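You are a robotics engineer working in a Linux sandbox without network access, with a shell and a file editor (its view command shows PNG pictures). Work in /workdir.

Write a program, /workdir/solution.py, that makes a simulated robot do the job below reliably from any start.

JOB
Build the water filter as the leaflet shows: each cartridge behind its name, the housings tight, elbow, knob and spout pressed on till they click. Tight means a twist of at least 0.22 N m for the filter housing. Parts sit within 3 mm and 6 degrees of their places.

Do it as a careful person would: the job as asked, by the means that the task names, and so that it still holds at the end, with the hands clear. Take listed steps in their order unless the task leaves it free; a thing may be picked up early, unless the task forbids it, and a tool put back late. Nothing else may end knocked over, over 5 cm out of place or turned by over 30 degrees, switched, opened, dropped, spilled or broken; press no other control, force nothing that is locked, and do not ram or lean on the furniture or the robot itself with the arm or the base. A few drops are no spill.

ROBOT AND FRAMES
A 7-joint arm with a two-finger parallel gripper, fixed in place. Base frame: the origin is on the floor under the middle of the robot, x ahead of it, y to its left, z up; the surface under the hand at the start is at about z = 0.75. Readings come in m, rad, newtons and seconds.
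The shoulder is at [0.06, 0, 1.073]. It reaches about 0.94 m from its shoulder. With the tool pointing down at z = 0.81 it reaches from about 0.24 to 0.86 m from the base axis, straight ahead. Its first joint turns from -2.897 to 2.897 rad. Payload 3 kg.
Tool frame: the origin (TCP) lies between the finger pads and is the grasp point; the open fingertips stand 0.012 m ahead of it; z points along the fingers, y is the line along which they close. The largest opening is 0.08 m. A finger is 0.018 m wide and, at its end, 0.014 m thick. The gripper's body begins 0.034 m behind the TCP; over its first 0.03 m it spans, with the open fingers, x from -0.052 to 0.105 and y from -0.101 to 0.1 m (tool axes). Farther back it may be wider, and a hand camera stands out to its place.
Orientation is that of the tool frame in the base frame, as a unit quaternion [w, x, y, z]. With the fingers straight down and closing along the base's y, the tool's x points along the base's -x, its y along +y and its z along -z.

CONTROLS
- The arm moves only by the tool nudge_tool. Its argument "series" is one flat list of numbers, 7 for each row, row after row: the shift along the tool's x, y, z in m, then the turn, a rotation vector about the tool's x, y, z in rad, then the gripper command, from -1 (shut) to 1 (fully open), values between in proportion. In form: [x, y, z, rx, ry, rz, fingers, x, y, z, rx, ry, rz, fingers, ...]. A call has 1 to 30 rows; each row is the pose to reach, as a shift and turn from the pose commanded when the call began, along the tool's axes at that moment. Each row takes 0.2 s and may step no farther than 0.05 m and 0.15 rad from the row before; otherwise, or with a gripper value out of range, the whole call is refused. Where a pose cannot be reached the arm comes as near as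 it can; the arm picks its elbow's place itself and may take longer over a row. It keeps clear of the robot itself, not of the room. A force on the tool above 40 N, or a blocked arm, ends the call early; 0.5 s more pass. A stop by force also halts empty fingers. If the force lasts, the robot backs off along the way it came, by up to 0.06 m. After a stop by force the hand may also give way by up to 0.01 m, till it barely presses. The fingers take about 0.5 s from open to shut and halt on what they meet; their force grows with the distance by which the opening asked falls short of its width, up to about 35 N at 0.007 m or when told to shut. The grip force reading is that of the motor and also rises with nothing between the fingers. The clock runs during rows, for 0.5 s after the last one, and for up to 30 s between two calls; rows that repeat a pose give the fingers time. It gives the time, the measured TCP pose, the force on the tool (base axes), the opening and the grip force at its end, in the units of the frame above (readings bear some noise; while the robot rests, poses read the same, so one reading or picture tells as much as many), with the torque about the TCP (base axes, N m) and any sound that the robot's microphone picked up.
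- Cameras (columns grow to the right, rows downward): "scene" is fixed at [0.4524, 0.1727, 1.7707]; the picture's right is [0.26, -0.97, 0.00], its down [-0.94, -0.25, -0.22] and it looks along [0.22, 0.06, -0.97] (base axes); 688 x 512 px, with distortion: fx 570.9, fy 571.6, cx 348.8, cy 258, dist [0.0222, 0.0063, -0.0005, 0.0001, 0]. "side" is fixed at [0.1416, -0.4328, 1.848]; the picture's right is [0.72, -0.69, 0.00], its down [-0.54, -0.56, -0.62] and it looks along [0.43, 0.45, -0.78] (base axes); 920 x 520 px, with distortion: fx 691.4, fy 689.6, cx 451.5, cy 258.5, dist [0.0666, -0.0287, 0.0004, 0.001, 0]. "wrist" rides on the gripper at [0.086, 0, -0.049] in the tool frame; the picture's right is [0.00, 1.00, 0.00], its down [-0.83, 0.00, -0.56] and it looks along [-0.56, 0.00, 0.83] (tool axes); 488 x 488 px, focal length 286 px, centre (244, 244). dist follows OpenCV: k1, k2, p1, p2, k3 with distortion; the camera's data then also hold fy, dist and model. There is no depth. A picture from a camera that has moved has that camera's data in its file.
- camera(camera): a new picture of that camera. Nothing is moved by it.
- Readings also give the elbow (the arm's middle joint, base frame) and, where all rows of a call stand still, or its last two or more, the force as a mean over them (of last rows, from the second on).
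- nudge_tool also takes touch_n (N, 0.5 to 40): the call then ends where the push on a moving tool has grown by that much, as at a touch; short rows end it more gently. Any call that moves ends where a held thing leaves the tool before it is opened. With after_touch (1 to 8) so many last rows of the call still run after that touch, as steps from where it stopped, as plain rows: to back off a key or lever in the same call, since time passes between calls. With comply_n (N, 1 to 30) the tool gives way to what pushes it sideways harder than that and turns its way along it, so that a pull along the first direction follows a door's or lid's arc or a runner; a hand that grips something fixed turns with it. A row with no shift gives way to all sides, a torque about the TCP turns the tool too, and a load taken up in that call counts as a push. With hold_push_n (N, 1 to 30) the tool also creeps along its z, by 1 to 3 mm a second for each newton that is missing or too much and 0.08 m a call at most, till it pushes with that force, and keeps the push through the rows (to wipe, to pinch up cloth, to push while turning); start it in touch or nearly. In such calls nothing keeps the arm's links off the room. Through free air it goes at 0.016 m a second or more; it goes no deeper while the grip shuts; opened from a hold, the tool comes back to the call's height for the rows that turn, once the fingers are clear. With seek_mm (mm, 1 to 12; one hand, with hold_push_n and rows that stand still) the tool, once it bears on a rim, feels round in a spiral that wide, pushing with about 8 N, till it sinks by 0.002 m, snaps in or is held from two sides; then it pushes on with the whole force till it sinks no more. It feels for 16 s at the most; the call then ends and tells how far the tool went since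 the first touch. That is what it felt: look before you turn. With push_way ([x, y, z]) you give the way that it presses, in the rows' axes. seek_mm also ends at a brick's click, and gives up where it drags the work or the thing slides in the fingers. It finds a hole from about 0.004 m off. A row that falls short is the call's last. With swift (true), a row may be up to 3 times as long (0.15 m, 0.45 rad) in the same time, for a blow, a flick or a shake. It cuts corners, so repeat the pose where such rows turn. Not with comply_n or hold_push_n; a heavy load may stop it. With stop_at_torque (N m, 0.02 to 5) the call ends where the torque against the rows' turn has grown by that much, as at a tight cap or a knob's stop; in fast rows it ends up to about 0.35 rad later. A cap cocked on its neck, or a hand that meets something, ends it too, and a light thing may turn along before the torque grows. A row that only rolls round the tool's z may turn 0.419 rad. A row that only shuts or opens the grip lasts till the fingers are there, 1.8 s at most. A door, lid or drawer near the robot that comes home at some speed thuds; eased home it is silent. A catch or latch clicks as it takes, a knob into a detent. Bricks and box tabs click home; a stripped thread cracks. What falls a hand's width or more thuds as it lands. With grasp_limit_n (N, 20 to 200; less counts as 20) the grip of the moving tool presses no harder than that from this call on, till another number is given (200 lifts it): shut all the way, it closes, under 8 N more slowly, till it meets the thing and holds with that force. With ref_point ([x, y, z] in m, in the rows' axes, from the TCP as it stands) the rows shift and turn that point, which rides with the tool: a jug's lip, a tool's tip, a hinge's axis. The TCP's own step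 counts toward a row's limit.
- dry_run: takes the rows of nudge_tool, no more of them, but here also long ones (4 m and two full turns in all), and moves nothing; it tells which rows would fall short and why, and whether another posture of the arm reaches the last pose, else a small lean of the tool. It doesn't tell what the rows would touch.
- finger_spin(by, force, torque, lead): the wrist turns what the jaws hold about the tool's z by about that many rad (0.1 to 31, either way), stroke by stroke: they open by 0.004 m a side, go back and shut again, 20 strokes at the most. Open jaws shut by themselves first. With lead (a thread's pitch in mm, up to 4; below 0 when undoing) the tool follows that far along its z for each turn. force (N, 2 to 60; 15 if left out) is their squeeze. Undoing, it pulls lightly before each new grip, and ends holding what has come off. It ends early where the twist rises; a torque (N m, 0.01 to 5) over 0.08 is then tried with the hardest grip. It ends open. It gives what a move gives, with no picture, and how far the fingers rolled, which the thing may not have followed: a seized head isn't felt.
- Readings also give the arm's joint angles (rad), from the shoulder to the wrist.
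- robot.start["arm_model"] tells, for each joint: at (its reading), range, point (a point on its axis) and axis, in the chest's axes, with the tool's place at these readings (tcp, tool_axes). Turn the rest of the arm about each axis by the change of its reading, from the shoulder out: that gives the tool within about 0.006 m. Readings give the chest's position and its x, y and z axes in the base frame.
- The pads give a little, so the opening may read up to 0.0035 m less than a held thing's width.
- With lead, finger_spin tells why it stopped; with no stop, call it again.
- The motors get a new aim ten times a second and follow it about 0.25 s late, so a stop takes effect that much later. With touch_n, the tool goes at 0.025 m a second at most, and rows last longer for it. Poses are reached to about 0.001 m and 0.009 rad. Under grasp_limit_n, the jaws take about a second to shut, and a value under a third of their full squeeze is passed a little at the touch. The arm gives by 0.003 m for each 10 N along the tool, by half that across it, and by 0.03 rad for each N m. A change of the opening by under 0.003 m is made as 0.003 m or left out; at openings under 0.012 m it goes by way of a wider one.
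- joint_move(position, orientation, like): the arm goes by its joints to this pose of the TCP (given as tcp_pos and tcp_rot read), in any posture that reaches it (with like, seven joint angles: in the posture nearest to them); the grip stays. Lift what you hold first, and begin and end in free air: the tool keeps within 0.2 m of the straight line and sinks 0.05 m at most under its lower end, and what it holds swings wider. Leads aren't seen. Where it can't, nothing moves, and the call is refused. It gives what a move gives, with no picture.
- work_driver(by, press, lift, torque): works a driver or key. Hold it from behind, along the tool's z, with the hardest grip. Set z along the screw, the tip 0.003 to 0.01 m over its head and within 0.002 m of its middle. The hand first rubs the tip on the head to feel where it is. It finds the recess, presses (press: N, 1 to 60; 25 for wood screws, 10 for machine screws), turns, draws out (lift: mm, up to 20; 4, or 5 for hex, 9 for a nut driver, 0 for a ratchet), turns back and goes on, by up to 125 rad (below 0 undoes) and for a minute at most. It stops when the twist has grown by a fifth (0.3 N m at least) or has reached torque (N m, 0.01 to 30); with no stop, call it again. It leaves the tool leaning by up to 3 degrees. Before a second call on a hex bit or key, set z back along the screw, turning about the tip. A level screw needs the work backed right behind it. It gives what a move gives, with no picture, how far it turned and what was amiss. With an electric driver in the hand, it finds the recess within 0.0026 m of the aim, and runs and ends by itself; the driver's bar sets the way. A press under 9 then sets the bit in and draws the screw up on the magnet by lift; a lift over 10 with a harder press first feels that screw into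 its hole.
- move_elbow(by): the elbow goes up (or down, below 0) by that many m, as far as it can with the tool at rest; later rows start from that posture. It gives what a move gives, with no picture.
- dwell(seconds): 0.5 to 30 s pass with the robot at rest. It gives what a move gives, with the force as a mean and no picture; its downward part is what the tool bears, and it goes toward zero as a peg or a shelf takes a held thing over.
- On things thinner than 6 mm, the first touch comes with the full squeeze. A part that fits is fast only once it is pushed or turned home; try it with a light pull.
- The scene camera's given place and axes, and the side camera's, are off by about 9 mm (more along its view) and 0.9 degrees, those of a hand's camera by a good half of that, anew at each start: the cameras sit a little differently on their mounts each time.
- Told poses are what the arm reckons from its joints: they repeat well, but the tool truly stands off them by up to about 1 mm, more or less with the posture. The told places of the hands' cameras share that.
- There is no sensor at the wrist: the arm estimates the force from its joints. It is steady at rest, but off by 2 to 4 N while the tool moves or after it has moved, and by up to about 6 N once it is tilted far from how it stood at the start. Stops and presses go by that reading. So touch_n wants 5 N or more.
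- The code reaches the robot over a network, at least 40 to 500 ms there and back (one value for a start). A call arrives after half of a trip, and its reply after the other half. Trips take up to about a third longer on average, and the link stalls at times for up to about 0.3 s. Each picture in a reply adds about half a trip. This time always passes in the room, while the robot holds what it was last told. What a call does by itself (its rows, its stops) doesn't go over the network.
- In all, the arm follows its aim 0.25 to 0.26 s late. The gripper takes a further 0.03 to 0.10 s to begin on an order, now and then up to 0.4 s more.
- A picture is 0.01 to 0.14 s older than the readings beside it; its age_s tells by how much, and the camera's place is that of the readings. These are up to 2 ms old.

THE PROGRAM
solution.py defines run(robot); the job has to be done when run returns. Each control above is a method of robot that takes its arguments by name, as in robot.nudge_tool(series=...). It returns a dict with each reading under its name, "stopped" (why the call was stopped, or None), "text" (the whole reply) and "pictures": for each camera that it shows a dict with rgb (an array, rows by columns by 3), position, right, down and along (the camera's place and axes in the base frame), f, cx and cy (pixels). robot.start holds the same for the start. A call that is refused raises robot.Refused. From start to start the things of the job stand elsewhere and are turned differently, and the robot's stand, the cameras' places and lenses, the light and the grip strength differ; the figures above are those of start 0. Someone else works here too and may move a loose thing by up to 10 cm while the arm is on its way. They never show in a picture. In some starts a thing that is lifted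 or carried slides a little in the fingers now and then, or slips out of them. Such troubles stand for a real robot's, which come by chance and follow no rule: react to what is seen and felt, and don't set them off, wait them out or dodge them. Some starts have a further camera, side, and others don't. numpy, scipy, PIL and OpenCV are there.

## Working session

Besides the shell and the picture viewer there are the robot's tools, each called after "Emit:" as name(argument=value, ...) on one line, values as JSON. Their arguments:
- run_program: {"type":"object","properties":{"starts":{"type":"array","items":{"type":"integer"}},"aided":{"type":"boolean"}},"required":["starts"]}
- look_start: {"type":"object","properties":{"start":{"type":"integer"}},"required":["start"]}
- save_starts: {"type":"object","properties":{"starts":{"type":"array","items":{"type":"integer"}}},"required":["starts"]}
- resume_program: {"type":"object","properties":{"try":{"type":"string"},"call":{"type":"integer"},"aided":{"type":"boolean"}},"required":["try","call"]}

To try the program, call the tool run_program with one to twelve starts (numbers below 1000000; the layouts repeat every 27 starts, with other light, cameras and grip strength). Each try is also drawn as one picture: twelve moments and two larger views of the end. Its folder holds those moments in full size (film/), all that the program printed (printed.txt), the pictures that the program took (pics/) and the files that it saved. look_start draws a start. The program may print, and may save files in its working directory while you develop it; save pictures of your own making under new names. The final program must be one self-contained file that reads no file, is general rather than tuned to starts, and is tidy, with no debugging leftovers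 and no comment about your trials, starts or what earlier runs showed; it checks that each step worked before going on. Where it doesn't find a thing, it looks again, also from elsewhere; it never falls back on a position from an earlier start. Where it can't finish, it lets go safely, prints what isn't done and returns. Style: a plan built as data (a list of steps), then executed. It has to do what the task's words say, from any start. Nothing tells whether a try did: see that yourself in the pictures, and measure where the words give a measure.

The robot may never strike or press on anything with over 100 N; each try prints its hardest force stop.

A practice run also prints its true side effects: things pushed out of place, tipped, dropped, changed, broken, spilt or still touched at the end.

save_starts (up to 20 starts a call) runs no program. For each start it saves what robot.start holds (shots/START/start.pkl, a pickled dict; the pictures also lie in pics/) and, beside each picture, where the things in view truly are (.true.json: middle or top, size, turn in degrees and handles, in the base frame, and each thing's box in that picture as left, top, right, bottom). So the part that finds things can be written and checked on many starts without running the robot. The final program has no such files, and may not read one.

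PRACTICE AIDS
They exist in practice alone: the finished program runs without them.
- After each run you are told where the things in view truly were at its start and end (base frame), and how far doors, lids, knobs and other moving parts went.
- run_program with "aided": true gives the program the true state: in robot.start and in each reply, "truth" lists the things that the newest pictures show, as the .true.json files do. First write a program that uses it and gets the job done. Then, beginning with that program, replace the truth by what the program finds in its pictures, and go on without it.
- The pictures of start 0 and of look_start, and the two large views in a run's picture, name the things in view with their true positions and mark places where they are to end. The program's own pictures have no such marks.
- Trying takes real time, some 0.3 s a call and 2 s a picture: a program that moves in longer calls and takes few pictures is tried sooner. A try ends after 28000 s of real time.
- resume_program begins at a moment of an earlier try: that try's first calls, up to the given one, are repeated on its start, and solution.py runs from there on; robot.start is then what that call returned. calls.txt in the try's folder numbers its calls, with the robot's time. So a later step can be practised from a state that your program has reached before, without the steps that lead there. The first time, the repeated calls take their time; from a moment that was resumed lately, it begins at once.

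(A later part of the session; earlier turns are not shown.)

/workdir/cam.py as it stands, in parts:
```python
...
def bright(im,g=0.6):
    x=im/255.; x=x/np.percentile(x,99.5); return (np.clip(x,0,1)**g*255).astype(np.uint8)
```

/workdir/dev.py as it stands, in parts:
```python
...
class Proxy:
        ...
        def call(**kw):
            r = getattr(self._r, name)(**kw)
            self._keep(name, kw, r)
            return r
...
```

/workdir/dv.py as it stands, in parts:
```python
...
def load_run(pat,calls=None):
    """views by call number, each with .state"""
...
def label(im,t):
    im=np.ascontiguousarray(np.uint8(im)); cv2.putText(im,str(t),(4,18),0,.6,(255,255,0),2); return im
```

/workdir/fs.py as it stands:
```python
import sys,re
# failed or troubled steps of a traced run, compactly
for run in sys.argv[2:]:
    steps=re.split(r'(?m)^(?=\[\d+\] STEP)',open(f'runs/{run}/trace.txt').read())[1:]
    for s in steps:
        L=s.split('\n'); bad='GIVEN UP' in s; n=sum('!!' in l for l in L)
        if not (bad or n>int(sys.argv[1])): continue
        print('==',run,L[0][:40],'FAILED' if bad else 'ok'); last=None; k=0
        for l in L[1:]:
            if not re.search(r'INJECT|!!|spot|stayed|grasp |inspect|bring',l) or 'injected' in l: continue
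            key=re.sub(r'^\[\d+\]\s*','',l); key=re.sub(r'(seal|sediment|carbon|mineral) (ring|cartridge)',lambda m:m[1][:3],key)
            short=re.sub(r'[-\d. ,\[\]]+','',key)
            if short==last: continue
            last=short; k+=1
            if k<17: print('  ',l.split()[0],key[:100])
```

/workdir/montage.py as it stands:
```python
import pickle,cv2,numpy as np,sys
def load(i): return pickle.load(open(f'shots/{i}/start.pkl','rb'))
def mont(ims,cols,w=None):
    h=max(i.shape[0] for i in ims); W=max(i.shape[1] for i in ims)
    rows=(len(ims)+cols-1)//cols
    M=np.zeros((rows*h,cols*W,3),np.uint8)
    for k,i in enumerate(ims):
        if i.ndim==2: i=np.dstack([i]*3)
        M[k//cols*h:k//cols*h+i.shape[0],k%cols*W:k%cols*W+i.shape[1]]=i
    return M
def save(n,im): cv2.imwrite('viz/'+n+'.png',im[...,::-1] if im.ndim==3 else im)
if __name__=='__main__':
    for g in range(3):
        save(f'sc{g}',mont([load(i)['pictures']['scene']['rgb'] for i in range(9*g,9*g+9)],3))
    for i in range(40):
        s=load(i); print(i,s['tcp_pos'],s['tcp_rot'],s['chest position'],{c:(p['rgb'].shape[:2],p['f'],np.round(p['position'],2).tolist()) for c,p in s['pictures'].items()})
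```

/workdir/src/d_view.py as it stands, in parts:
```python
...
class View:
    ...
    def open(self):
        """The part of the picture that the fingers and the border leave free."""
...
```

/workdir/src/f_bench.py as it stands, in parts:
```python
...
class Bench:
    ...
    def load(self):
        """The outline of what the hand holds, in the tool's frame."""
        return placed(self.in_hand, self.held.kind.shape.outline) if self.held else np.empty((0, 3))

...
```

```bash
cd /workdir && python fs.py 9 033_start113 | awk '/^==/{k=0} {k++; if (k<11) print}'; python fs.py 9 033_start123 | tail -3; sed -n '/^\[61[0-4]\]/p;/^\[609\]/p' runs/033_start123/trace.txt | cut -c1-200; cat > vw.py <<'E'
from dv import *
# vw.py run:call[:crop] ...
ims=[]
for a in sys.argv[1:]:
    run,cs=a.split(':'); cs=[int(c) for c in cs.split(',')]
    S=[s['call'] for s in pickle.load(open(glob.glob(f'runs/{run}/states.pkl')[0],'rb'))]
    cs=[min(S,key=lambda s:abs(s-c)) for c in cs]; V=load_run(run,cs)
    for c in cs: ims.append(label(cv2.resize(bright(V[c].rgb,.8),(380,380),interpolation=cv2.INTER_AREA),f'{run[9:]}:{c}'))
save('m',mont(ims,4))
E
python vw.py 033_start108:658,661 033_start117:724,726,834,837,285,300 033_start123:357,360,612,618
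```

```text
== 033_start113 [46] STEP seal ring t=162 cpu 70 rss 380 FAILED
   [49] stayed sea True 0.80 err[-0.2, 0.9, -1.4] z0.766 t0
   [49] grasp sea w4 lean 11.2
   [61] bring to base lean 11.8
   [63] INJECT drop sea 25 38 [379.8, 610.5, 831.2]
   [74] spot sea False 2 err[-7.0, -13.9, 44.4] z0.741 t56
   [131] !! sea: the sea is nowhere to be seen
   [139] spot sea False 2 err[-7.0, -13.9, 44.4] z0.741 t56
   [145] !! sea: no more sweeps
   [152] spot sea False 2 err[-7.0, -13.9, 44.4] z0.741 t56
== 033_start113 [299] STEP seal ring t=717 cpu 152 rss 5 FAILED
   [305] stayed sea True 0.80 err[-0.5, 1.7, -0.0] z0.741 t56
   [305] !! sea: no grip leads to its place
   [311] stayed sea True 0.81 err[-0.0, 1.0, -0.9] z0.741 t56
   [311] !! sea: no grip leads to its place
   [317] stayed sea True 0.82 err[-0.1, 1.1, -0.7] z0.741 t56
   [317] !! sea: no grip leads to its place
   [323] stayed sea True 0.82 err[-0.1, 0.9, -0.8] z0.741 t56
   [323] !! sea: no grip leads to its place
   [330] stayed sea True 0.82 err[-0.1, 1.0, -0.8] z0.741 t56
== 033_start113 [494] STEP mineral cartridge t=1131 cpu  FAILED
   [497] stayed min True 0.79 err[-0.1, 0.9, 0.2] z0.758 t0
   [497] grasp min w40 lean 20.1
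   [508] bring to base lean 20.1
   [510] INJECT drop min 10 21 [506.2, 613.5, 918.7]
   [520] spot min True 2 err[-0.3, 1.5, -0.2] z0.742 t90
   [525] stayed min True 0.72 err[-0.7, 1.3, 0.4] z0.742 t90
   [525] !! min: no grip leads to its place
   [531] stayed min True 0.72 err[-0.4, 1.3, 0.1] z0.742 t90
   [531] !! min: no grip leads to its place
== 033_start113 [562] STEP housing t=1287 cpu 237 rss 55 FAILED
   [565] stayed housing True 0.78 err[-0.4, 0.6, 0.7] z0.758 t0
   [565] grasp housing w40 lean 0.0
   [578] bring to base lean 0.1
   [580] INJECT drop housing 19 29 [417.1, 534.8, 1029.3]
   [589] spot housing True 2 err[-0.1, 0.6, -0.7] z0.749 t90
   [595] stayed housing True 0.60 err[-0.7, 0.9, 0.1] z0.749 t90
   [595] grasp housing w57 lean 30.9
   [606] bring to base lean 60.1
   [610] !! housing: the base is not where it was seen
== 033_start113 [746] STEP housing t=1792 cpu 374 rss 60 FAILED
   [753] spot base True 2 err[-0.6, 0.8, 0.5]
   [756] stayed housing True 0.73 err[-0.7, 0.9, 0.3] z0.758 t0
   [756] grasp housing w40 lean 10.0
   [765] !! housing: the part slipped from the fingers
   [773] spot housing True 2 err[-0.6, 1.0, 0.4] z0.758 t0
   [778] stayed housing True 0.74 err[-0.7, 0.9, 0.3] z0.758 t0
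   [778] grasp housing w40 lean 9.5
   [790] bring to base lean 9.9
   [792] INJECT drop housing 16 19 [467.8, 557.7, 1030.1]
== 033_start113 [858] STEP housing t=2055 cpu 426 rss 60 FAILED
   [863] stayed housing False 0.70 err[-0.1, 0.4, -0.1] z0.75 t90
   [868] spot housing True 2 err[0.2, 1.1, -0.1] z0.75 t90
   [871] stayed housing True 0.65 err[0.2, 1.1, -0.1] z0.75 t90
   [871] !! housing: no grip leads to its place
   [879] stayed housing True 0.68 err[-0.0, 0.7, -0.0] z0.75 t90
   [879] !! housing: no grip leads to its place
   [887] stayed housing True 0.67 err[0.1, 1.0, -0.1] z0.75 t90
   [887] !! housing: no grip leads to its place
   [895] stayed housing True 0.69 err[-0.1, 0.8, -0.0] z0.75 t90
== 033_start113 [1219] STEP spout t=2963 cpu 590 rss 608 FAILED
   [1226] stayed spout True 0.54 err[-0.5, 0.8, 0.3] z0.747 t94 y-130.0
   [1226] grasp spout w26 lean 17.7
   [1238] bring to table lean 16.4
   [1239] INJECT drop spout 5 21 [609.7, 191.6, 827.3]
   [1249] spot spout True 2 err[0.3, 0.5, -0.6] z0.744 t95 y-37.0
   [1255] stayed spout True 0.50 err[0.1, 0.3, -0.5] z0.744 t95 y-37.0
   [1255] !! spout: no grip leads to its place
   [1263] stayed spout True 0.50 err[0.3, 0.4, -0.3] z0.744 t95 y-37.0
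   [1263] !! spout: no grip leads to its place
   [677] !! housing: the base is nowhere to be seen
   [684] spot base False 2 err[-0.5, 0.9, 1.0]
   [691] !! housing: no more sweeps
[609]   hold sup 0.40 err[1.0, 0.1, 1.0] z0.769 t91
[609]   bring to base lean 49.9
[613]   hold [-0.3, 0.2, 0.9] [0.2, -0.1, -0.3] sup 0.28 err[-0.4, 0.6, 0.7] z0.904 t1
[613]   support base 0.00 err[-0.5, 0.9, 1.0]
[613] !! housing: the base is not where it was seen
```

View /workdir/viz/m.png

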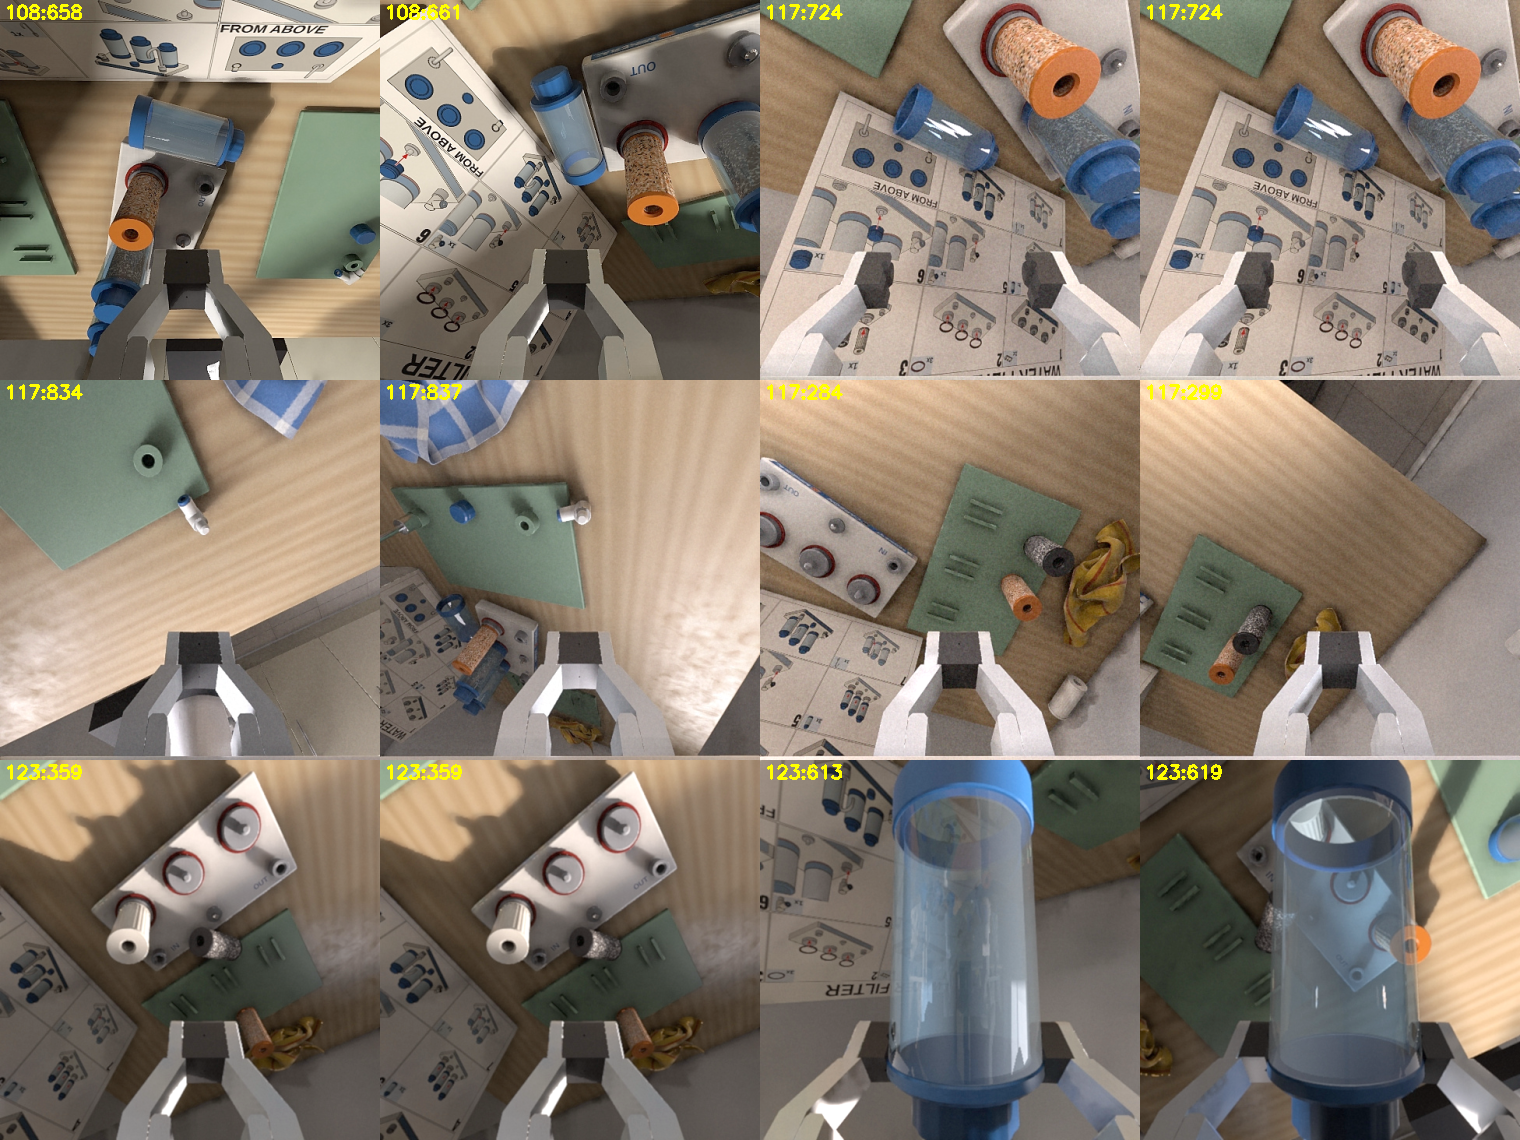

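```bash
cd /workdir; wc -l src/*.py; cat src/a_frames.py src/b_parts.py src/c_arm.py
```

```text
   107 src/a_frames.py
   281 src/b_parts.py
   311 src/c_arm.py
   320 src/d_view.py
   144 src/e_search.py
   442 src/f_bench.py
   170 src/g_route.py
   295 src/h_hand.py
   252 src/i_plan.py
  2322 total
"""Builds the water filter: rings, cartridges, housings, elbow, knob and spout.

Things are found by fitting their shapes to pictures of the wrist camera. Every grip, view and
path is chosen against a height map of what was seen. PLAN, at the end, lists the steps.
"""
import copy
import re
from contextlib import suppress
from dataclasses import dataclass, replace
from functools import cached_property
from typing import Callable, NamedTuple

import cv2
import numpy as np
from scipy import ndimage
from scipy.spatial import ConvexHull, KDTree
from scipy.spatial.transform import Rotation

MM = 0.001
DEG = np.pi / 180
TABLE = 0.75
X, Y, Z = np.eye(3)


class Mishap(Exception):
    """Something did not go as planned; the step is tried again from a fresh look."""


# ---------------------------------------------------------------------------------------------
# Poses (4 x 4 matrices)
# ---------------------------------------------------------------------------------------------

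def pose_of(at=(0, 0, 0), turn=(0, 0, 0)):
    """A pose from a place and a rotation vector."""
    pose = np.eye(4)
    pose[:3, :3] = Rotation.from_rotvec(turn).as_matrix()
    pose[:3, 3] = at
    return pose


def turned(axis, angle):
    return pose_of(turn=np.multiply(axis, angle))


def shifted(pose, by):
    return pose_of(at=by) @ pose


def placed(pose, points):
    """Points taken through a pose, or through each of a stack of poses."""
    return np.asarray(points) @ np.swapaxes(pose[..., :3, :3], -1, -2) + pose[..., None, :3, 3]


def turn_of(pose):
    return Rotation.from_matrix(pose[..., :3, :3]).as_rotvec()


def between(first, second):
    """The second pose as seen from the first."""
    return np.linalg.inv(first) @ second


def unit(vectors):
    return vectors / (np.linalg.norm(vectors, axis=-1, keepdims=True) + 1e-12)


def length(vectors):
    return np.linalg.norm(vectors, axis=-1)


def wrapped(angle):
    return (angle + np.pi) % (2 * np.pi) - np.pi


def heading(angle):
    return np.array([np.cos(angle), np.sin(angle), 0.0])


def spread(low, high, spacing):
    """Evenly spaced values that include both ends."""
    return np.linspace(low, high, int(np.ceil(abs(high - low) / spacing - 1e-9)) + 1)


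def some(points, most):
    return points[np.linspace(0, len(points) - 1, min(most, len(points))).astype(int)]


def lattice(*axes):
    return np.stack(np.meshgrid(*axes, indexing="ij"), -1).reshape(-1, len(axes))


def box_points(x, y, z, spacing):
    """Points on the faces of a box whose sides are given as ranges in mm."""
    points = lattice(*(spread(*side, spacing) for side in (x, y, z)))
    on_face = (points == points.min(0)).any(1) | (points == points.max(0)).any(1)
    return points[on_face] * MM


def circle(axis, count):
    """Unit vectors all round an axis."""
    first = unit(np.cross(axis, X if abs(axis[0]) < 0.9 else Y))
    angles = (np.arange(count)[:, None] + 0.5) * 2 * np.pi / count
    return np.cos(angles) * first + np.sin(angles) * np.cross(axis, first)


SPINS = np.array([turned(Z, angle) for angle in np.arange(0, 360, 15) * DEG])
DOWNWARD = turned(Y, np.pi)


# ---------------------------------------------------------------------------------------------
# The parts: shapes (given in mm), ways to rest and ways to be gripped
# ---------------------------------------------------------------------------------------------

class Cone(NamedTuple):
    """A cylinder or cone. `edges` names what shows: rims a and b, and the sides s."""
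    a: tuple
    b: tuple
    radius_a: float
    radius_b: float
    colour: str = ""
    edges: str = "abs"
    opaque: bool = True
    bulky: bool = True


class Grip(NamedTuple):
    tool: np.ndarray
    width: float
    opening: float
    cost: float


def upright(bottom, top, radius, colour="", edges="abs", at=(0, 0), top_radius=None, **flags):
    return Cone((*at, bottom), (*at, top), radius, top_radius or radius, colour, edges, **flags)


def mark(height, radius, at=(0, 0)):
    """The rim of a hole."""
    return upright(height - 0.1, height, radius, edges="b", at=at, opaque=False, bulky=False)


def pipe(points, radius, colour, edges="s", **flags):
    return [Cone(a, b, radius, radius, colour, edges, **flags) for a, b in zip(points, points[1:])]


def rounded_edge(half_x, half_y, height, radius):
    x, y, z = half_x - radius, half_y - radius, height - radius
    return pipe([(-x, -y, z), (x, -y, z), (x, y, z), (-x, y, z), (-x, -y, z)], radius, "")


class Shape:
    """Cones, perhaps on a slab (half length, half width, height, colour), sampled in metres."""

    def __init__(self, cones, slab=None):
        self.slab = None if slab is None else np.array(slab[:3]) * MM
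        rims, sides, coats, skin, solids = [], [], [], [], []
        for cone in cones:
            a, b = np.array(cone.a) * MM, np.array(cone.b) * MM
            radii = np.array([cone.radius_a, cone.radius_b]) * MM
            axis, span = unit(b - a), length(b - a)
            for name, centre, radius in zip("ab", (a, b), radii):
                if name in cone.edges:
                    out = circle(axis, int(14 + radius / (1.2 * MM)))
                    rims.append(np.c_[centre + radius * out, np.cross(axis, out)])
            if "s" in cone.edges:
                count = int(np.clip(span / (3 * MM), 1, 10 + span / (16 * MM)))
                sides += [np.r_[a + share * (b - a), axis, np.interp(share, (0, 1), radii)]
                          for share in (np.arange(count) + 0.5) / count]
            if cone.colour:
                coats += [(cone.colour, point) for point in self.surface(a, b, radii, 6 * MM, 0.7)]
            if cone.bulky:
                skin.append(self.surface(a, b, radii, 1.3 * MM, 0.0))
            if cone.opaque:
                solids.append(np.r_[a, axis, span, radii.min()])
        if slab is not None:
            x, y, z = self.slab
            faces = box_points((-slab[0], slab[0]), (-slab[1], slab[1]), (0, slab[2]), 1.5)
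            skin.append(faces[faces[:, 2] > 0])
            across = np.linspace(-0.93, 0.93, 9)
            coats += [(slab[3], point) for point in lattice(across * x, across * y, [z])]
        self.rims, self.sides = np.vstack(rims or [np.empty((0, 6))]), np.reshape(sides, (-1, 7))
        self.solids = np.reshape(solids, (-1, 8))
        self.skin = np.vstack(skin)
        self.coat = np.array([point for _, point in coats])
        self.coat_colour = np.array([colour for colour, _ in coats])
        self.ground = "wood" if slab is not None and slab[3] == "green" else "ground"
        self.middle = (self.skin.min(0) + self.skin.max(0)) / 2
        self.size = length(self.skin - self.middle).max()

    @property
    def outline(self):
        return some(self.skin, 300)

    def joined(self, other, pose):
        """This shape with another one fixed to it."""
        whole = copy.copy(self)
        for name in ("rims", "sides", "solids", "skin", "coat"):
            rows = getattr(other, name).copy()
            rows[:, :3] = placed(pose, rows[:, :3])
            if rows.shape[1] > 3:
                rows[:, 3:6] = rows[:, 3:6] @ pose[:3, :3].T
            setattr(whole, name, np.vstack([getattr(self, name), rows]))
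        whole.coat_colour = np.concatenate([self.coat_colour, other.coat_colour])
        whole.size = length(whole.skin - whole.middle).max()
        return whole

    @staticmethod
    def surface(a, b, radii, spacing, lid_from):
        """Points on a cone's wall and on its lids."""
        axis = unit(b - a)
        count = max(1, int(np.ceil(length(b - a) / spacing)))
        hoops = [(a + share * (b - a), np.interp(share, (0, 1), radii))
                 for share in ((np.arange(count) + 0.5) / count if lid_from else
                               np.linspace(0, 1, count + 1))]
        for centre, radius in zip((a, b), radii):
            hoops += [(centre, r) for r in ([lid_from * radius] if lid_from else
                                            np.arange(0, radius, spacing))]
        return np.vstack([centre + radius * circle(axis, int(3 + 2 * np.pi * radius / spacing))
                          for centre, radius in hoops])


def grips_at(point, closing, width, leans, cost=0.0, clearance=10, backs=(0,)):
    """Grips on a point (mm) with the fingers closing along an axis and leaning about it."""
    facing = turned(Z, np.arctan2(-closing[0], closing[1]))
    return [Grip(pose_of(np.array(point) * MM) @ facing @ turned(Y, lean * DEG) @ DOWNWARD
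                 @ pose_of(-back * MM * Z), width * MM, min(width + 2 * clearance, 80) * MM,
                 cost + 0.12 * back)
            for lean in leans for back in backs]


def both_ways(point, closing, *args, **options):
    """The same grips with the camera on either side."""
    return grips_at(point, closing, *args, **options) + grips_at(point, -closing, *args, **options)


@dataclass(eq=False)
class Kind:
    """A kind of thing.

    likely: the likeness from which it counts as seen; rests: its poses on level ground at height
    zero, upright first; spacing: the step of a search for it; play: how far its height and tilt
    stray from a rest; faults: how it may sit amiss on its seat; rise: how far it may stand above
    those poses or its seat; stemmed: it stands upright only in a holder; squat: it can be let go
    tilted.
    """
    shape: Shape
    likely: float
    rests: tuple = (np.eye(4),)
    grips: tuple = ()
    round: bool = False
    spacing: float = 3.5 * MM
    play: tuple = (1 * MM, 0.4 * DEG)
    faults: tuple = ()
    rise: float = 3 * MM
    stemmed: bool = False
    squat: bool = False

    def spins_freely(self, pose):
        """Whether turning it about the vertical changes nothing."""
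        return self.round and abs(pose[2, 2]) > 0.9


def lying(radius, side=1):
    return pose_of(radius * MM * Z, side * 90 * DEG * Y)


def while_lying(radius, places, cost, leans=(0,)):
    """Grips from above that serve to shift a lying part. Places: (point, closing axis, width)."""
    return [grip._replace(tool=between(lying(radius, side), grip.tool))
            for side in (1, -1) for (along, across), closing, width in places
            for clearance, extra in ((8, 0), (4, 2))
            for grip in both_ways((side * along, across, radius), closing, width, leans,
                                  cost + extra, clearance, (12 - 0.6 * radius, 12 - 0.3 * radius))]


BOSSES = [(-88, 28), (0, 28), (88, 28)]
INLET, VALVE, OUTLET = (-108, -46), (0, -46), (108, -46)
PLATE_TOP, BOSS_TOP, SOCKET_TOP = 28, 42, 44
LEANS = range(-60, 61, 10)
STEEP_LEANS = [*range(-65, -24, 5), *range(25, 66, 5)]
SIDE_LEANS = [*range(-135, -74, 15), *range(75, 136, 15)]
TWISTED = tuple(turned(Z, angle * DEG) for angle in (-10, 10))

BASE = Kind(
    Shape(rounded_edge(135, 70, PLATE_TOP, 3)
          + [cone for at in BOSSES for cone in (
              upright(PLATE_TOP, 39.7, 23.8, "grey", at=at),
              upright(39.7, BOSS_TOP, 23.8, "", "b", at, 21.9),
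              upright(BOSS_TOP, 55, 6, "", "s", at, bulky=False),
              upright(55, 58, 6, "", "b", at, 3, bulky=False))]
          + [cone for at in (INLET, OUTLET) for cone in (
              upright(PLATE_TOP, SOCKET_TOP, 11.7, "grey", at=at), mark(SOCKET_TOP, 8.2, at))]
          + [upright(PLATE_TOP, 33.3, 12, "grey", at=VALVE),
             upright(33.3, 45, 4, "", "s", VALVE)],
          slab=(135, 70, PLATE_TOP, "grey")),
    likely=0.45, spacing=8 * MM,
    grips=[grip for point, width, cost in (((0, 28, 42.5), 47.6, 0), ((*VALVE, 47.5), 8, 6),
                                           ((*OUTLET, 45), 23.4, 9))
           for closing in (X, Y) for grip in both_ways(point, closing, width, (-20, 0, 20), cost, 7,
                                                       backs=(0, 3))])

PINS = Shape([upright(BOSS_TOP, 58, 6, at=at) for at in BOSSES])

BOARD = Kind(Shape(rounded_edge(160, 105, 8, 1), slab=(160, 105, 8, "green")), likely=0.3,
             spacing=12 * MM)
HOLDER = Shape([upright(0, 16, 14.4, "green"), mark(16, 6.5)])
HOLDERS = [(-100, 58, 8), (115, 58, 8)]

RING = Kind(
    Shape([upright(0.4, 3.6, r, edges="ab", opaque=False, bulky=False) for r in (29, 24.8)]
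          + pipe([(*26.9 * heading(angle)[:2], 2) for angle in spread(0, 2 * np.pi, 0.4)],
                 2.05, "red", "")),
    grips=[Grip(pose_of((0, 27 * MM, tips * MM)) @ turned(X, -roll * DEG) @ turned(Z, side)
                @ DOWNWARD @ pose_of(-12 * MM * Z), 4.4 * MM, 16 * MM, cost + 0.1 * roll)
           for tips, cost in ((-0.3, 0.0), (0.8, 1.0)) for roll in (0, 4, 8, 12)
           for side in (0, np.pi)],
    likely=0.36, rests=(np.eye(4), pose_of(8 * MM * Z)), round=True, spacing=2 * MM,
    play=(3 * MM, 3 * DEG), rise=0.7 * MM,
    faults=tuple(pose_of(6.7 * MM * Z, 14 * DEG * axis) for axis in circle(Z, 10)))
SEAL_PRESS, = grips_at((0, 0, 15.5), Y, 50, (0,), clearance=12)


def cartridge(colour, body_colour, likely):
    return Kind(
        Shape([upright(0, 5, 20.8, colour), upright(5, 85, 19.8, body_colour, "s"),
               upright(85, 90, 20.8, colour), mark(90, 6.5), mark(0, 6.5)]),
        likely, rests=(np.eye(4), lying(20.8)), round=True,
        grips=grips_at((0, 0, 72), Y, 40, LEANS, clearance=12, backs=(0, 4))
        + [grip for height in (20, 45, 70) for clearance, back in ((10, 0), (4, 6))
           for grip in grips_at((0, 0, height), Y, 40, SIDE_LEANS, 1.0, clearance, (back,))])


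SEDIMENT = cartridge("white", "white", 0.47)
CARBON = cartridge("black", "black", 0.35)
MINERAL = cartridge("orange", "grit", 0.55)

CAP_GRIP, = grips_at((0, 0, 127), Y, 40, (0,))
HOUSING = Kind(
    Shape([upright(0, 14.5, 29.2, "blue"), upright(14.5, 104, 28, "", "s"),
           upright(104, 110, 28.4, "blue"), upright(110, 126, 20, "blue", "as"),
           upright(126, 128, 20, "blue", "b", top_radius=18)]),
    likely=0.42, rests=(np.eye(4), lying(29)), round=True,
    grips=grips_at((0, 0, 125.5), Y, 40, range(-20, 21, 10), backs=(0, 2.5))
    + grips_at((0, 0, 105), Y, 57, LEANS, cost=2.5)
    + [grip for height in (35, 65, 90) for clearance, back in ((10, 0), (4, 6))
       for grip in grips_at((0, 0, height), Y, 56.5, SIDE_LEANS, 2.5, clearance, (back,))])

KNOB = Kind(
    Shape([upright(0, 18.5, 14.7, "blue"), upright(18.5, 20, 14.7, "blue", "", top_radius=13),
           mark(0, 4.2)]),
    likely=0.45, rests=(np.eye(4), lying(14.6), pose_of(20 * MM * Z, np.pi * Y)),
    round=True, squat=True, spacing=3 * MM,
    grips=grips_at((0, 0, 10), Y, 29.3, range(-150, 151, 10), clearance=8, backs=(4.5, 7, 9)))

ELBOW = Kind(
    Shape([upright(0, 1.8, 4.3, "", "a", top_radius=6), upright(1.8, 14, 6, "white", "s"),
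           upright(14, 40, 9.5, "white"), Cone((0, -6, 32), (0, -26, 32), 8, 8, "white", "bs"),
< truncated lines 369-409 >
... [1, -1, 1]])
FINGER_SIDE = np.repeat([1.0, -1.0], len(FINGER))
HAND = np.vstack([box_points((-21, 21), (-102, 102), (-44, -34), 10),
                  box_points((-32, 32), (-104, 104), (-100, -50), 11),
                  box_points((-52, -25), (-18, 18), (-90, -39), 9),
                  box_points((72, 105), (-20, 20), (-85, -39), 9),
                  box_points((32, 72), (-14, 14), (-100, -60), 14),
                  box_points((-45, 45), (-85, 45), (-165, -100), 18)])
LINK_BALL = 0.056 * np.vstack([[-Z], circle(Z, 12), unit(circle(Z, 10) - 0.8 * Z)])


def finger_points(tools, openings):
    """The fingers' outline for a stack of tool poses, each with its own opening."""
    apart = np.reshape(openings, (-1, 1, 1)) / 2 * FINGER_SIDE[:, None]
    return placed(tools, FINGERS) + apart * tools[:, None, :3, 1]


class Relief:
    """The highest point of things over each cell of the table, widened by several margins."""

    CELL = 2 * MM
    MARGINS = np.array([2, 4, 8, 14, 22]) * MM

    def __init__(self, points, floor=TABLE):
        self.floor, self.corner = floor, points[:, :2].min(0) - 0.03
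        size = ((points[:, :2].max(0) + 0.03 - self.corner) / self.CELL).astype(int) + 1
        self.height = np.full(size, floor, np.float32)
        np.maximum.at(self.height, self.cells(points), points[:, 2])
        widths = 2 * np.round(self.MARGINS / self.CELL).astype(int) + 1
        self.widened = np.stack([
            cv2.dilate(self.height, cv2.getStructuringElement(cv2.MORPH_ELLIPSE, (width, width)))
            for width in widths])

    def cells(self, points):
        index = ((points[..., :2] - self.corner) / self.CELL).astype(np.int32)
        return tuple(np.clip(index[..., k], 0, self.height.shape[k] - 1) for k in (0, 1))

    def gap(self, points):
        """The least distance from each set of points to the relief; below zero if inside it."""
        cells, heights = self.cells(points), points[..., 2].astype(np.float32)
        above = np.stack([(heights - layer[cells]).min(-1) for layer in self.widened], -1)
        gap = np.hypot(np.r_[0, self.MARGINS[:-1]], np.maximum(above, 0)).min(-1)
        return np.where(above[..., 0] < 0, above[..., 0], np.minimum(gap, self.MARGINS[-1]))

    def fringe(self, layer):
        """Points just outside the things, at their height."""
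        inner, outer = self.widened[layer - 1], self.widened[layer]
        cells = np.argwhere((outer > self.floor) & (inner == self.floor))
        return np.c_[self.corner + (cells + 0.5) * self.CELL, outer[tuple(cells.T)]]

    def buried(self, points):
        """The share of the points that lie inside things."""
        return (points[:, 2] < self.height[self.cells(points)] - 4 * MM).mean()

    def is_bare(self, points):
        """Whether nothing stands at or next to any of the points."""
        return (self.widened[2][self.cells(points)] <= self.floor).all()

    def lift_to_clear(self, points):
        """How far the points have to rise to pass over everything with the widest margin."""
        return float((self.widened[-1][self.cells(points)] - points[..., 2]).max()
                     + self.MARGINS[-1])


# ---------------------------------------------------------------------------------------------
# The arm
# ---------------------------------------------------------------------------------------------

class Linkage:
    """The arm's kinematics, with the third joint kept straight."""

    REACH = 0.712
    EASY_REACH = 0.67

    def __init__(self, start):
        model = start["arm_model"]
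        chest, tool = np.eye(4), np.eye(4)
        chest[:3] = np.c_[np.transpose(start["chest axes"]), start["chest position"]]
        tool[:3] = np.c_[np.transpose(model["tool_axes"]), model["tcp"]]
        self.tool = chest @ tool
        self.rest, self.limits = np.array(model["at"]), np.array(model["range"])
        self.points = placed(chest, model["point"])
        self.axes = unit(np.array(model["axis"]) @ chest[:3, :3].T)
        self.shoulder = self.points[1]
        wrist = placed(np.linalg.inv(self.tool), self.points[5:6])[0]
        self.wrist_back, self.wrist_aside = -wrist[2], length(wrist[:2])

    def azimuth(self, places):
        return np.arctan2(places[..., 1] - self.shoulder[1], places[..., 0] - self.shoulder[0])

    def radius(self, places):
        return length((places - self.shoulder)[..., :2])

    def stretch(self, tools):
        """About how far the wrist is from the shoulder at these tool poses."""
        along = tools[..., :3, 2]
        home = self.shoulder - tools[..., :3, 3] + self.wrist_back * along
        aside = unit(home - (home * along).sum(-1, keepdims=True) * along)
        return length(home - self.wrist_aside * aside)

    def forward(self, joints):
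        """Tool poses, and each joint's point and axis, for a stack of joint angles."""
        frame = np.tile(np.eye(4), (len(joints), 1, 1))
        link = frame.copy()
        points, axes = [], []
        for point, axis, angle in zip(self.points, self.axes, (joints - self.rest).T):
            points.append(frame[:, :3, :3] @ point + frame[:, :3, 3])
            axes.append(frame[:, :3, :3] @ axis)
            link[:, :3, :3] = Rotation.from_rotvec(angle[:, None] * axis).as_matrix()
            link[:, :3, 3] = point - link[:, :3, :3] @ point
            frame = frame @ link
        return frame @ self.tool, np.stack(points, 1), np.stack(axes, 1)

    def solve(self, tools, wrist=None):
        """Joint angles for tool poses, their least margin to a limit, and the forearm's outline.

        With `wrist`, the last three joints are kept near those angles."""
        joints = np.tile([0, 0.5, 0, 1.6, 0, 1.0, 0], (len(tools), 1))
        joints[:, 0] = self.azimuth(tools[:, :3, 3])
        joints[:, 6] = joints[:, 0] - lean_and_spin(tools)[1]
        if wrist is not None:
            joints = np.c_[self.solve(tools)[0][:, :4], np.tile(wrist, (len(tools), 1))]
        for _ in range(20):
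            now, points, axes = self.forward(joints)
            error = np.c_[4 * (tools - now)[:, :3, 3], turn_of(tools @ np.linalg.inv(now))]
            slopes = np.concatenate([4 * np.cross(axes, now[:, None, :3, 3] - points), axes], 2)
            slopes[:, 2] = 0
            normal = slopes @ np.swapaxes(slopes, 1, 2) + 0.003 * np.eye(7)
            joints += np.clip(np.linalg.solve(normal, slopes @ error[..., None])[..., 0], -0.4, 0.4)
            joints[:, 3] = np.maximum(joints[:, 3], 0.55)
        middle = self.limits[6].mean() if wrist is None else wrist[2]
        joints[:, 6] = middle + wrapped(joints[:, 6] - middle)
        margin = np.minimum(joints - self.limits[:, 0], self.limits[:, 1] - joints).min(1)
        margin[length(error) > 0.01] = -1
        return joints, margin, self.forearm(tools, points[:, 3], points[:, 5], axes[:, 5])

    def forearm(self, tools, elbow, wrist, across):
        behind = tools[:, :3, 3] - self.wrist_back * tools[:, :3, 2]
        balls = [behind, (behind + wrist) / 2, wrist - 0.025 * across, wrist + 0.075 * across]
        balls += [wrist + share * (elbow - wrist) + aside * across
                  for share, aside in ((0.15, 0.06), (0.3, 0.04), (0.5, 0.0))]
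        return (np.stack(balls, 1)[:, :, None] + LINK_BALL).reshape(len(tools), -1, 3)

    def course(self, first, last, joints):
        """Poses round the shoulder from one to another, turned as the joints turn evenly."""
        shares = np.linspace(0, 1, 80)[:, None]
        ends = np.vstack([self.solve(first[None], joints[4:])[0], self.solve(last[None])[0]])
        tools = self.forward(ends[0] + shares * (ends[1] - ends[0]))[0]
        misses = [turn_of(between(tools[k], end)) for k, end in ((0, first), (-1, last))]
        amends = Rotation.from_rotvec((1 - shares) * misses[0] + shares * misses[1])
        tools[:, :3, :3] = tools[:, :3, :3] @ amends.as_matrix()
        places = np.array([first[:3, 3], last[:3, 3]])
        ends = np.c_[self.azimuth(places), self.radius(places), places[:, 2]]
        azimuths, radii, heights = (ends[0] + shares * (ends[1] - ends[0])).T
        tools[:, :3, 3] = np.c_[self.shoulder[0] + radii * np.cos(azimuths),
                                self.shoulder[1] + radii * np.sin(azimuths), heights]
        steps = between(tools[:-1], tools[1:])
        strides = np.maximum(length(steps[:, :3, 3]) / 0.04, length(turn_of(steps)) / 0.09)
        return some(tools, int(strides.sum()) + 2)


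def lean_and_spin(tools):
    """Splits tool poses into a lean (a level rotation vector) and a spin about the vertical."""
    x, y, z, w = Rotation.from_matrix((tools @ DOWNWARD)[..., :3, :3]).as_quat().T
    spin = 2 * np.arctan2(z, w)
    lean = Rotation.from_quat(np.transpose([x, y, z, w])) * Rotation.from_rotvec(
        -np.multiply.outer(spin, Z))
    return lean.as_rotvec(), spin


GIVE = 0.3 * MM  # by which the arm gives way to each newton


class Arm:
    """Moves the tool, and keeps the newest readings."""

    def __init__(self, robot):
        self.robot = robot
        self.linkage = Linkage(robot.start)
        self.opening, self.clicked = robot.start["gripper_width"], False
        self.note(robot.start)

    def note(self, reading):
        self.reading = reading
        self.pose = pose_of(reading["tcp_pos"],
                            Rotation.from_quat(np.roll(reading["tcp_rot"], -1)).as_rotvec())
        self.width = reading["gripper_width"]
        self.force = np.array(reading["wrist_force"])
        for sound in re.findall("click|snap|pop", str(reading.get("heard", ""))):
            self.clicked = sound != "pop"
        return reading["stopped"]

    def follow(self, poses, **options):
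        """Runs through the poses, one row each. Returns why it was stopped, if it was."""
        grip = float(np.clip(self.opening / 0.04 - 1, -1, 1))
        origin, poses = self.pose, list(poses)
        while poses:
            rows, last = [], origin
            while poses and len(rows) < 30 and (not rows or length(rows[-1][3:6]) < 2.2):
                last = poses.pop(0)
                step = between(origin, last)
                rows.append(np.r_[step[:3, 3], turn_of(step), grip])
            series = np.concatenate(rows).tolist()
            stopped = self.note(self.robot.nudge_tool(series=series, **options))
            if stopped and "left the tool" in stopped:
                raise Mishap("the part slipped from the fingers")
            if stopped or "out of reach" in self.reading["text"]:
                return stopped or "out of reach"
            origin = last
        return None

    @staticmethod
    def line(first, last, stride):
        """Rows from one pose straight to another."""
        way, turn = (last - first)[:3, 3], turn_of(between(first, last))
        count = max(1, int(np.ceil(max(length(way) / stride, length(turn) / 0.1))))
        return [shifted(first, share * way) @ pose_of(turn=share * turn)
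                for share in np.arange(1, count + 1) / count]

    def move(self, goal, stride=0.015, **options):
        return self.follow(self.line(self.pose, goal, stride), **options)

    def move_freely(self, goal, stride=0.015):
        """A straight move through free air that ends right at the goal."""
        self.expect_free(self.move(goal, stride))
        self.settle(goal)

    def feel(self, goal, force=8.0, stride=0.004):
        """Moves gently toward the goal until something is met. Returns how much way is left."""
        left = np.inf
        for _ in range(3):
            stopped = self.move(goal, stride, touch_n=force)
            before, left = left, length((goal - self.pose)[:3, 3])
            if not stopped or before - left < 1 * MM:
                break
        return left

    def push_down(self, force, seek=0.0):
        """Pushes down with a force, after feeling for a hole `seek` far round; then eases off."""
        idle, down = self.force[2], self.pose[:3, :3].T @ -Z
        self.follow([self.pose] * 10, hold_push_n=force, push_way=down.tolist(),
                    **({"seek_mm": seek / MM} if seek else {}))
        for _ in range(3):
            if self.force[2] - idle > 9:
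                self.follow([shifted(self.pose, (self.force[2] - idle - 6) * GIVE * Z)] * 3)

    def settle(self, goal):
        if length((goal - self.pose)[:3, 3]) > 0.6 * MM:
            self.expect_free(self.move(goal))

    @staticmethod
    def expect_free(stopped):
        if stopped:
            raise Mishap(f"a move was cut short ({stopped})")

    def set_fingers(self, opening):
        """Opens or shuts the fingers and waits for them; 0 shuts with full force."""
        self.opening = opening
        self.follow([self.pose] * 3)

    def within_reach(self, tool):
        """The pose, drawn toward the shoulder as far as the arm's length demands."""
        while self.linkage.stretch(tool) > Linkage.REACH:
            tool = shifted(tool, -2 * MM * heading(self.linkage.azimuth(tool[:3, 3])))
        return tool

    def raise_elbow(self):
        """Brings the elbow back up if it has drifted aside."""
        if abs(self.reading["joint angles"][2]) > 0.5:
            with suppress(self.robot.Refused):
                self.note(self.robot.move_elbow(by=0.15))

    def travel(self, goal, relief, load=np.empty((0, 3))):
        """Goes up, across and down to the goal, with a load (tool frame) clear of the relief."""
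        self.raise_elbow()
        ends, level = (self.pose, goal), max(self.pose[2, 3], goal[2, 3])
        for _ in range(3):
            first, last = (self.within_reach(shifted(end, (level - end[2, 3]) * Z)) for end in ends)
            across = self.linkage.course(first, last, self.reading["joint angles"])
            across = np.array([self.within_reach(tool) for tool in across])
            outline = np.concatenate([placed(across, np.vstack([HAND, load])),
                                      finger_points(across, max(self.width, self.opening)),
                                      self.linkage.solve(across)[2]], 1)
            lift = max(relief.lift_to_clear(outline), 0)
            across[:, 2, 3] += lift
            level += lift
            if lift < 5 * MM:
                break
        across = [self.within_reach(tool) for tool in across]
        rows = self.upright_line(self.pose, across[0]) + across[:1]
        for before, after in zip(across, across[1:]):
            rows += self.line(before, after, 0.045)
        rows += across[-1:] * 2 + self.upright_line(goal, across[-1])[-2::-1] + [goal] * 2
        self.expect_free(self.follow(rows))
        self.settle(goal)

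    def upright_line(self, low, high):
        """Rows from a low pose to one above it, which stay plumb as long as the reach allows."""
        rows = [low]
        for rise in spread(0, high[2, 3] - low[2, 3], 0.025)[1:]:
            rows += self.line(rows[-1], self.within_reach(shifted(low, rise * Z)), 0.03)
        return rows[1:] + self.line(rows[-1], high, 0.03)
```

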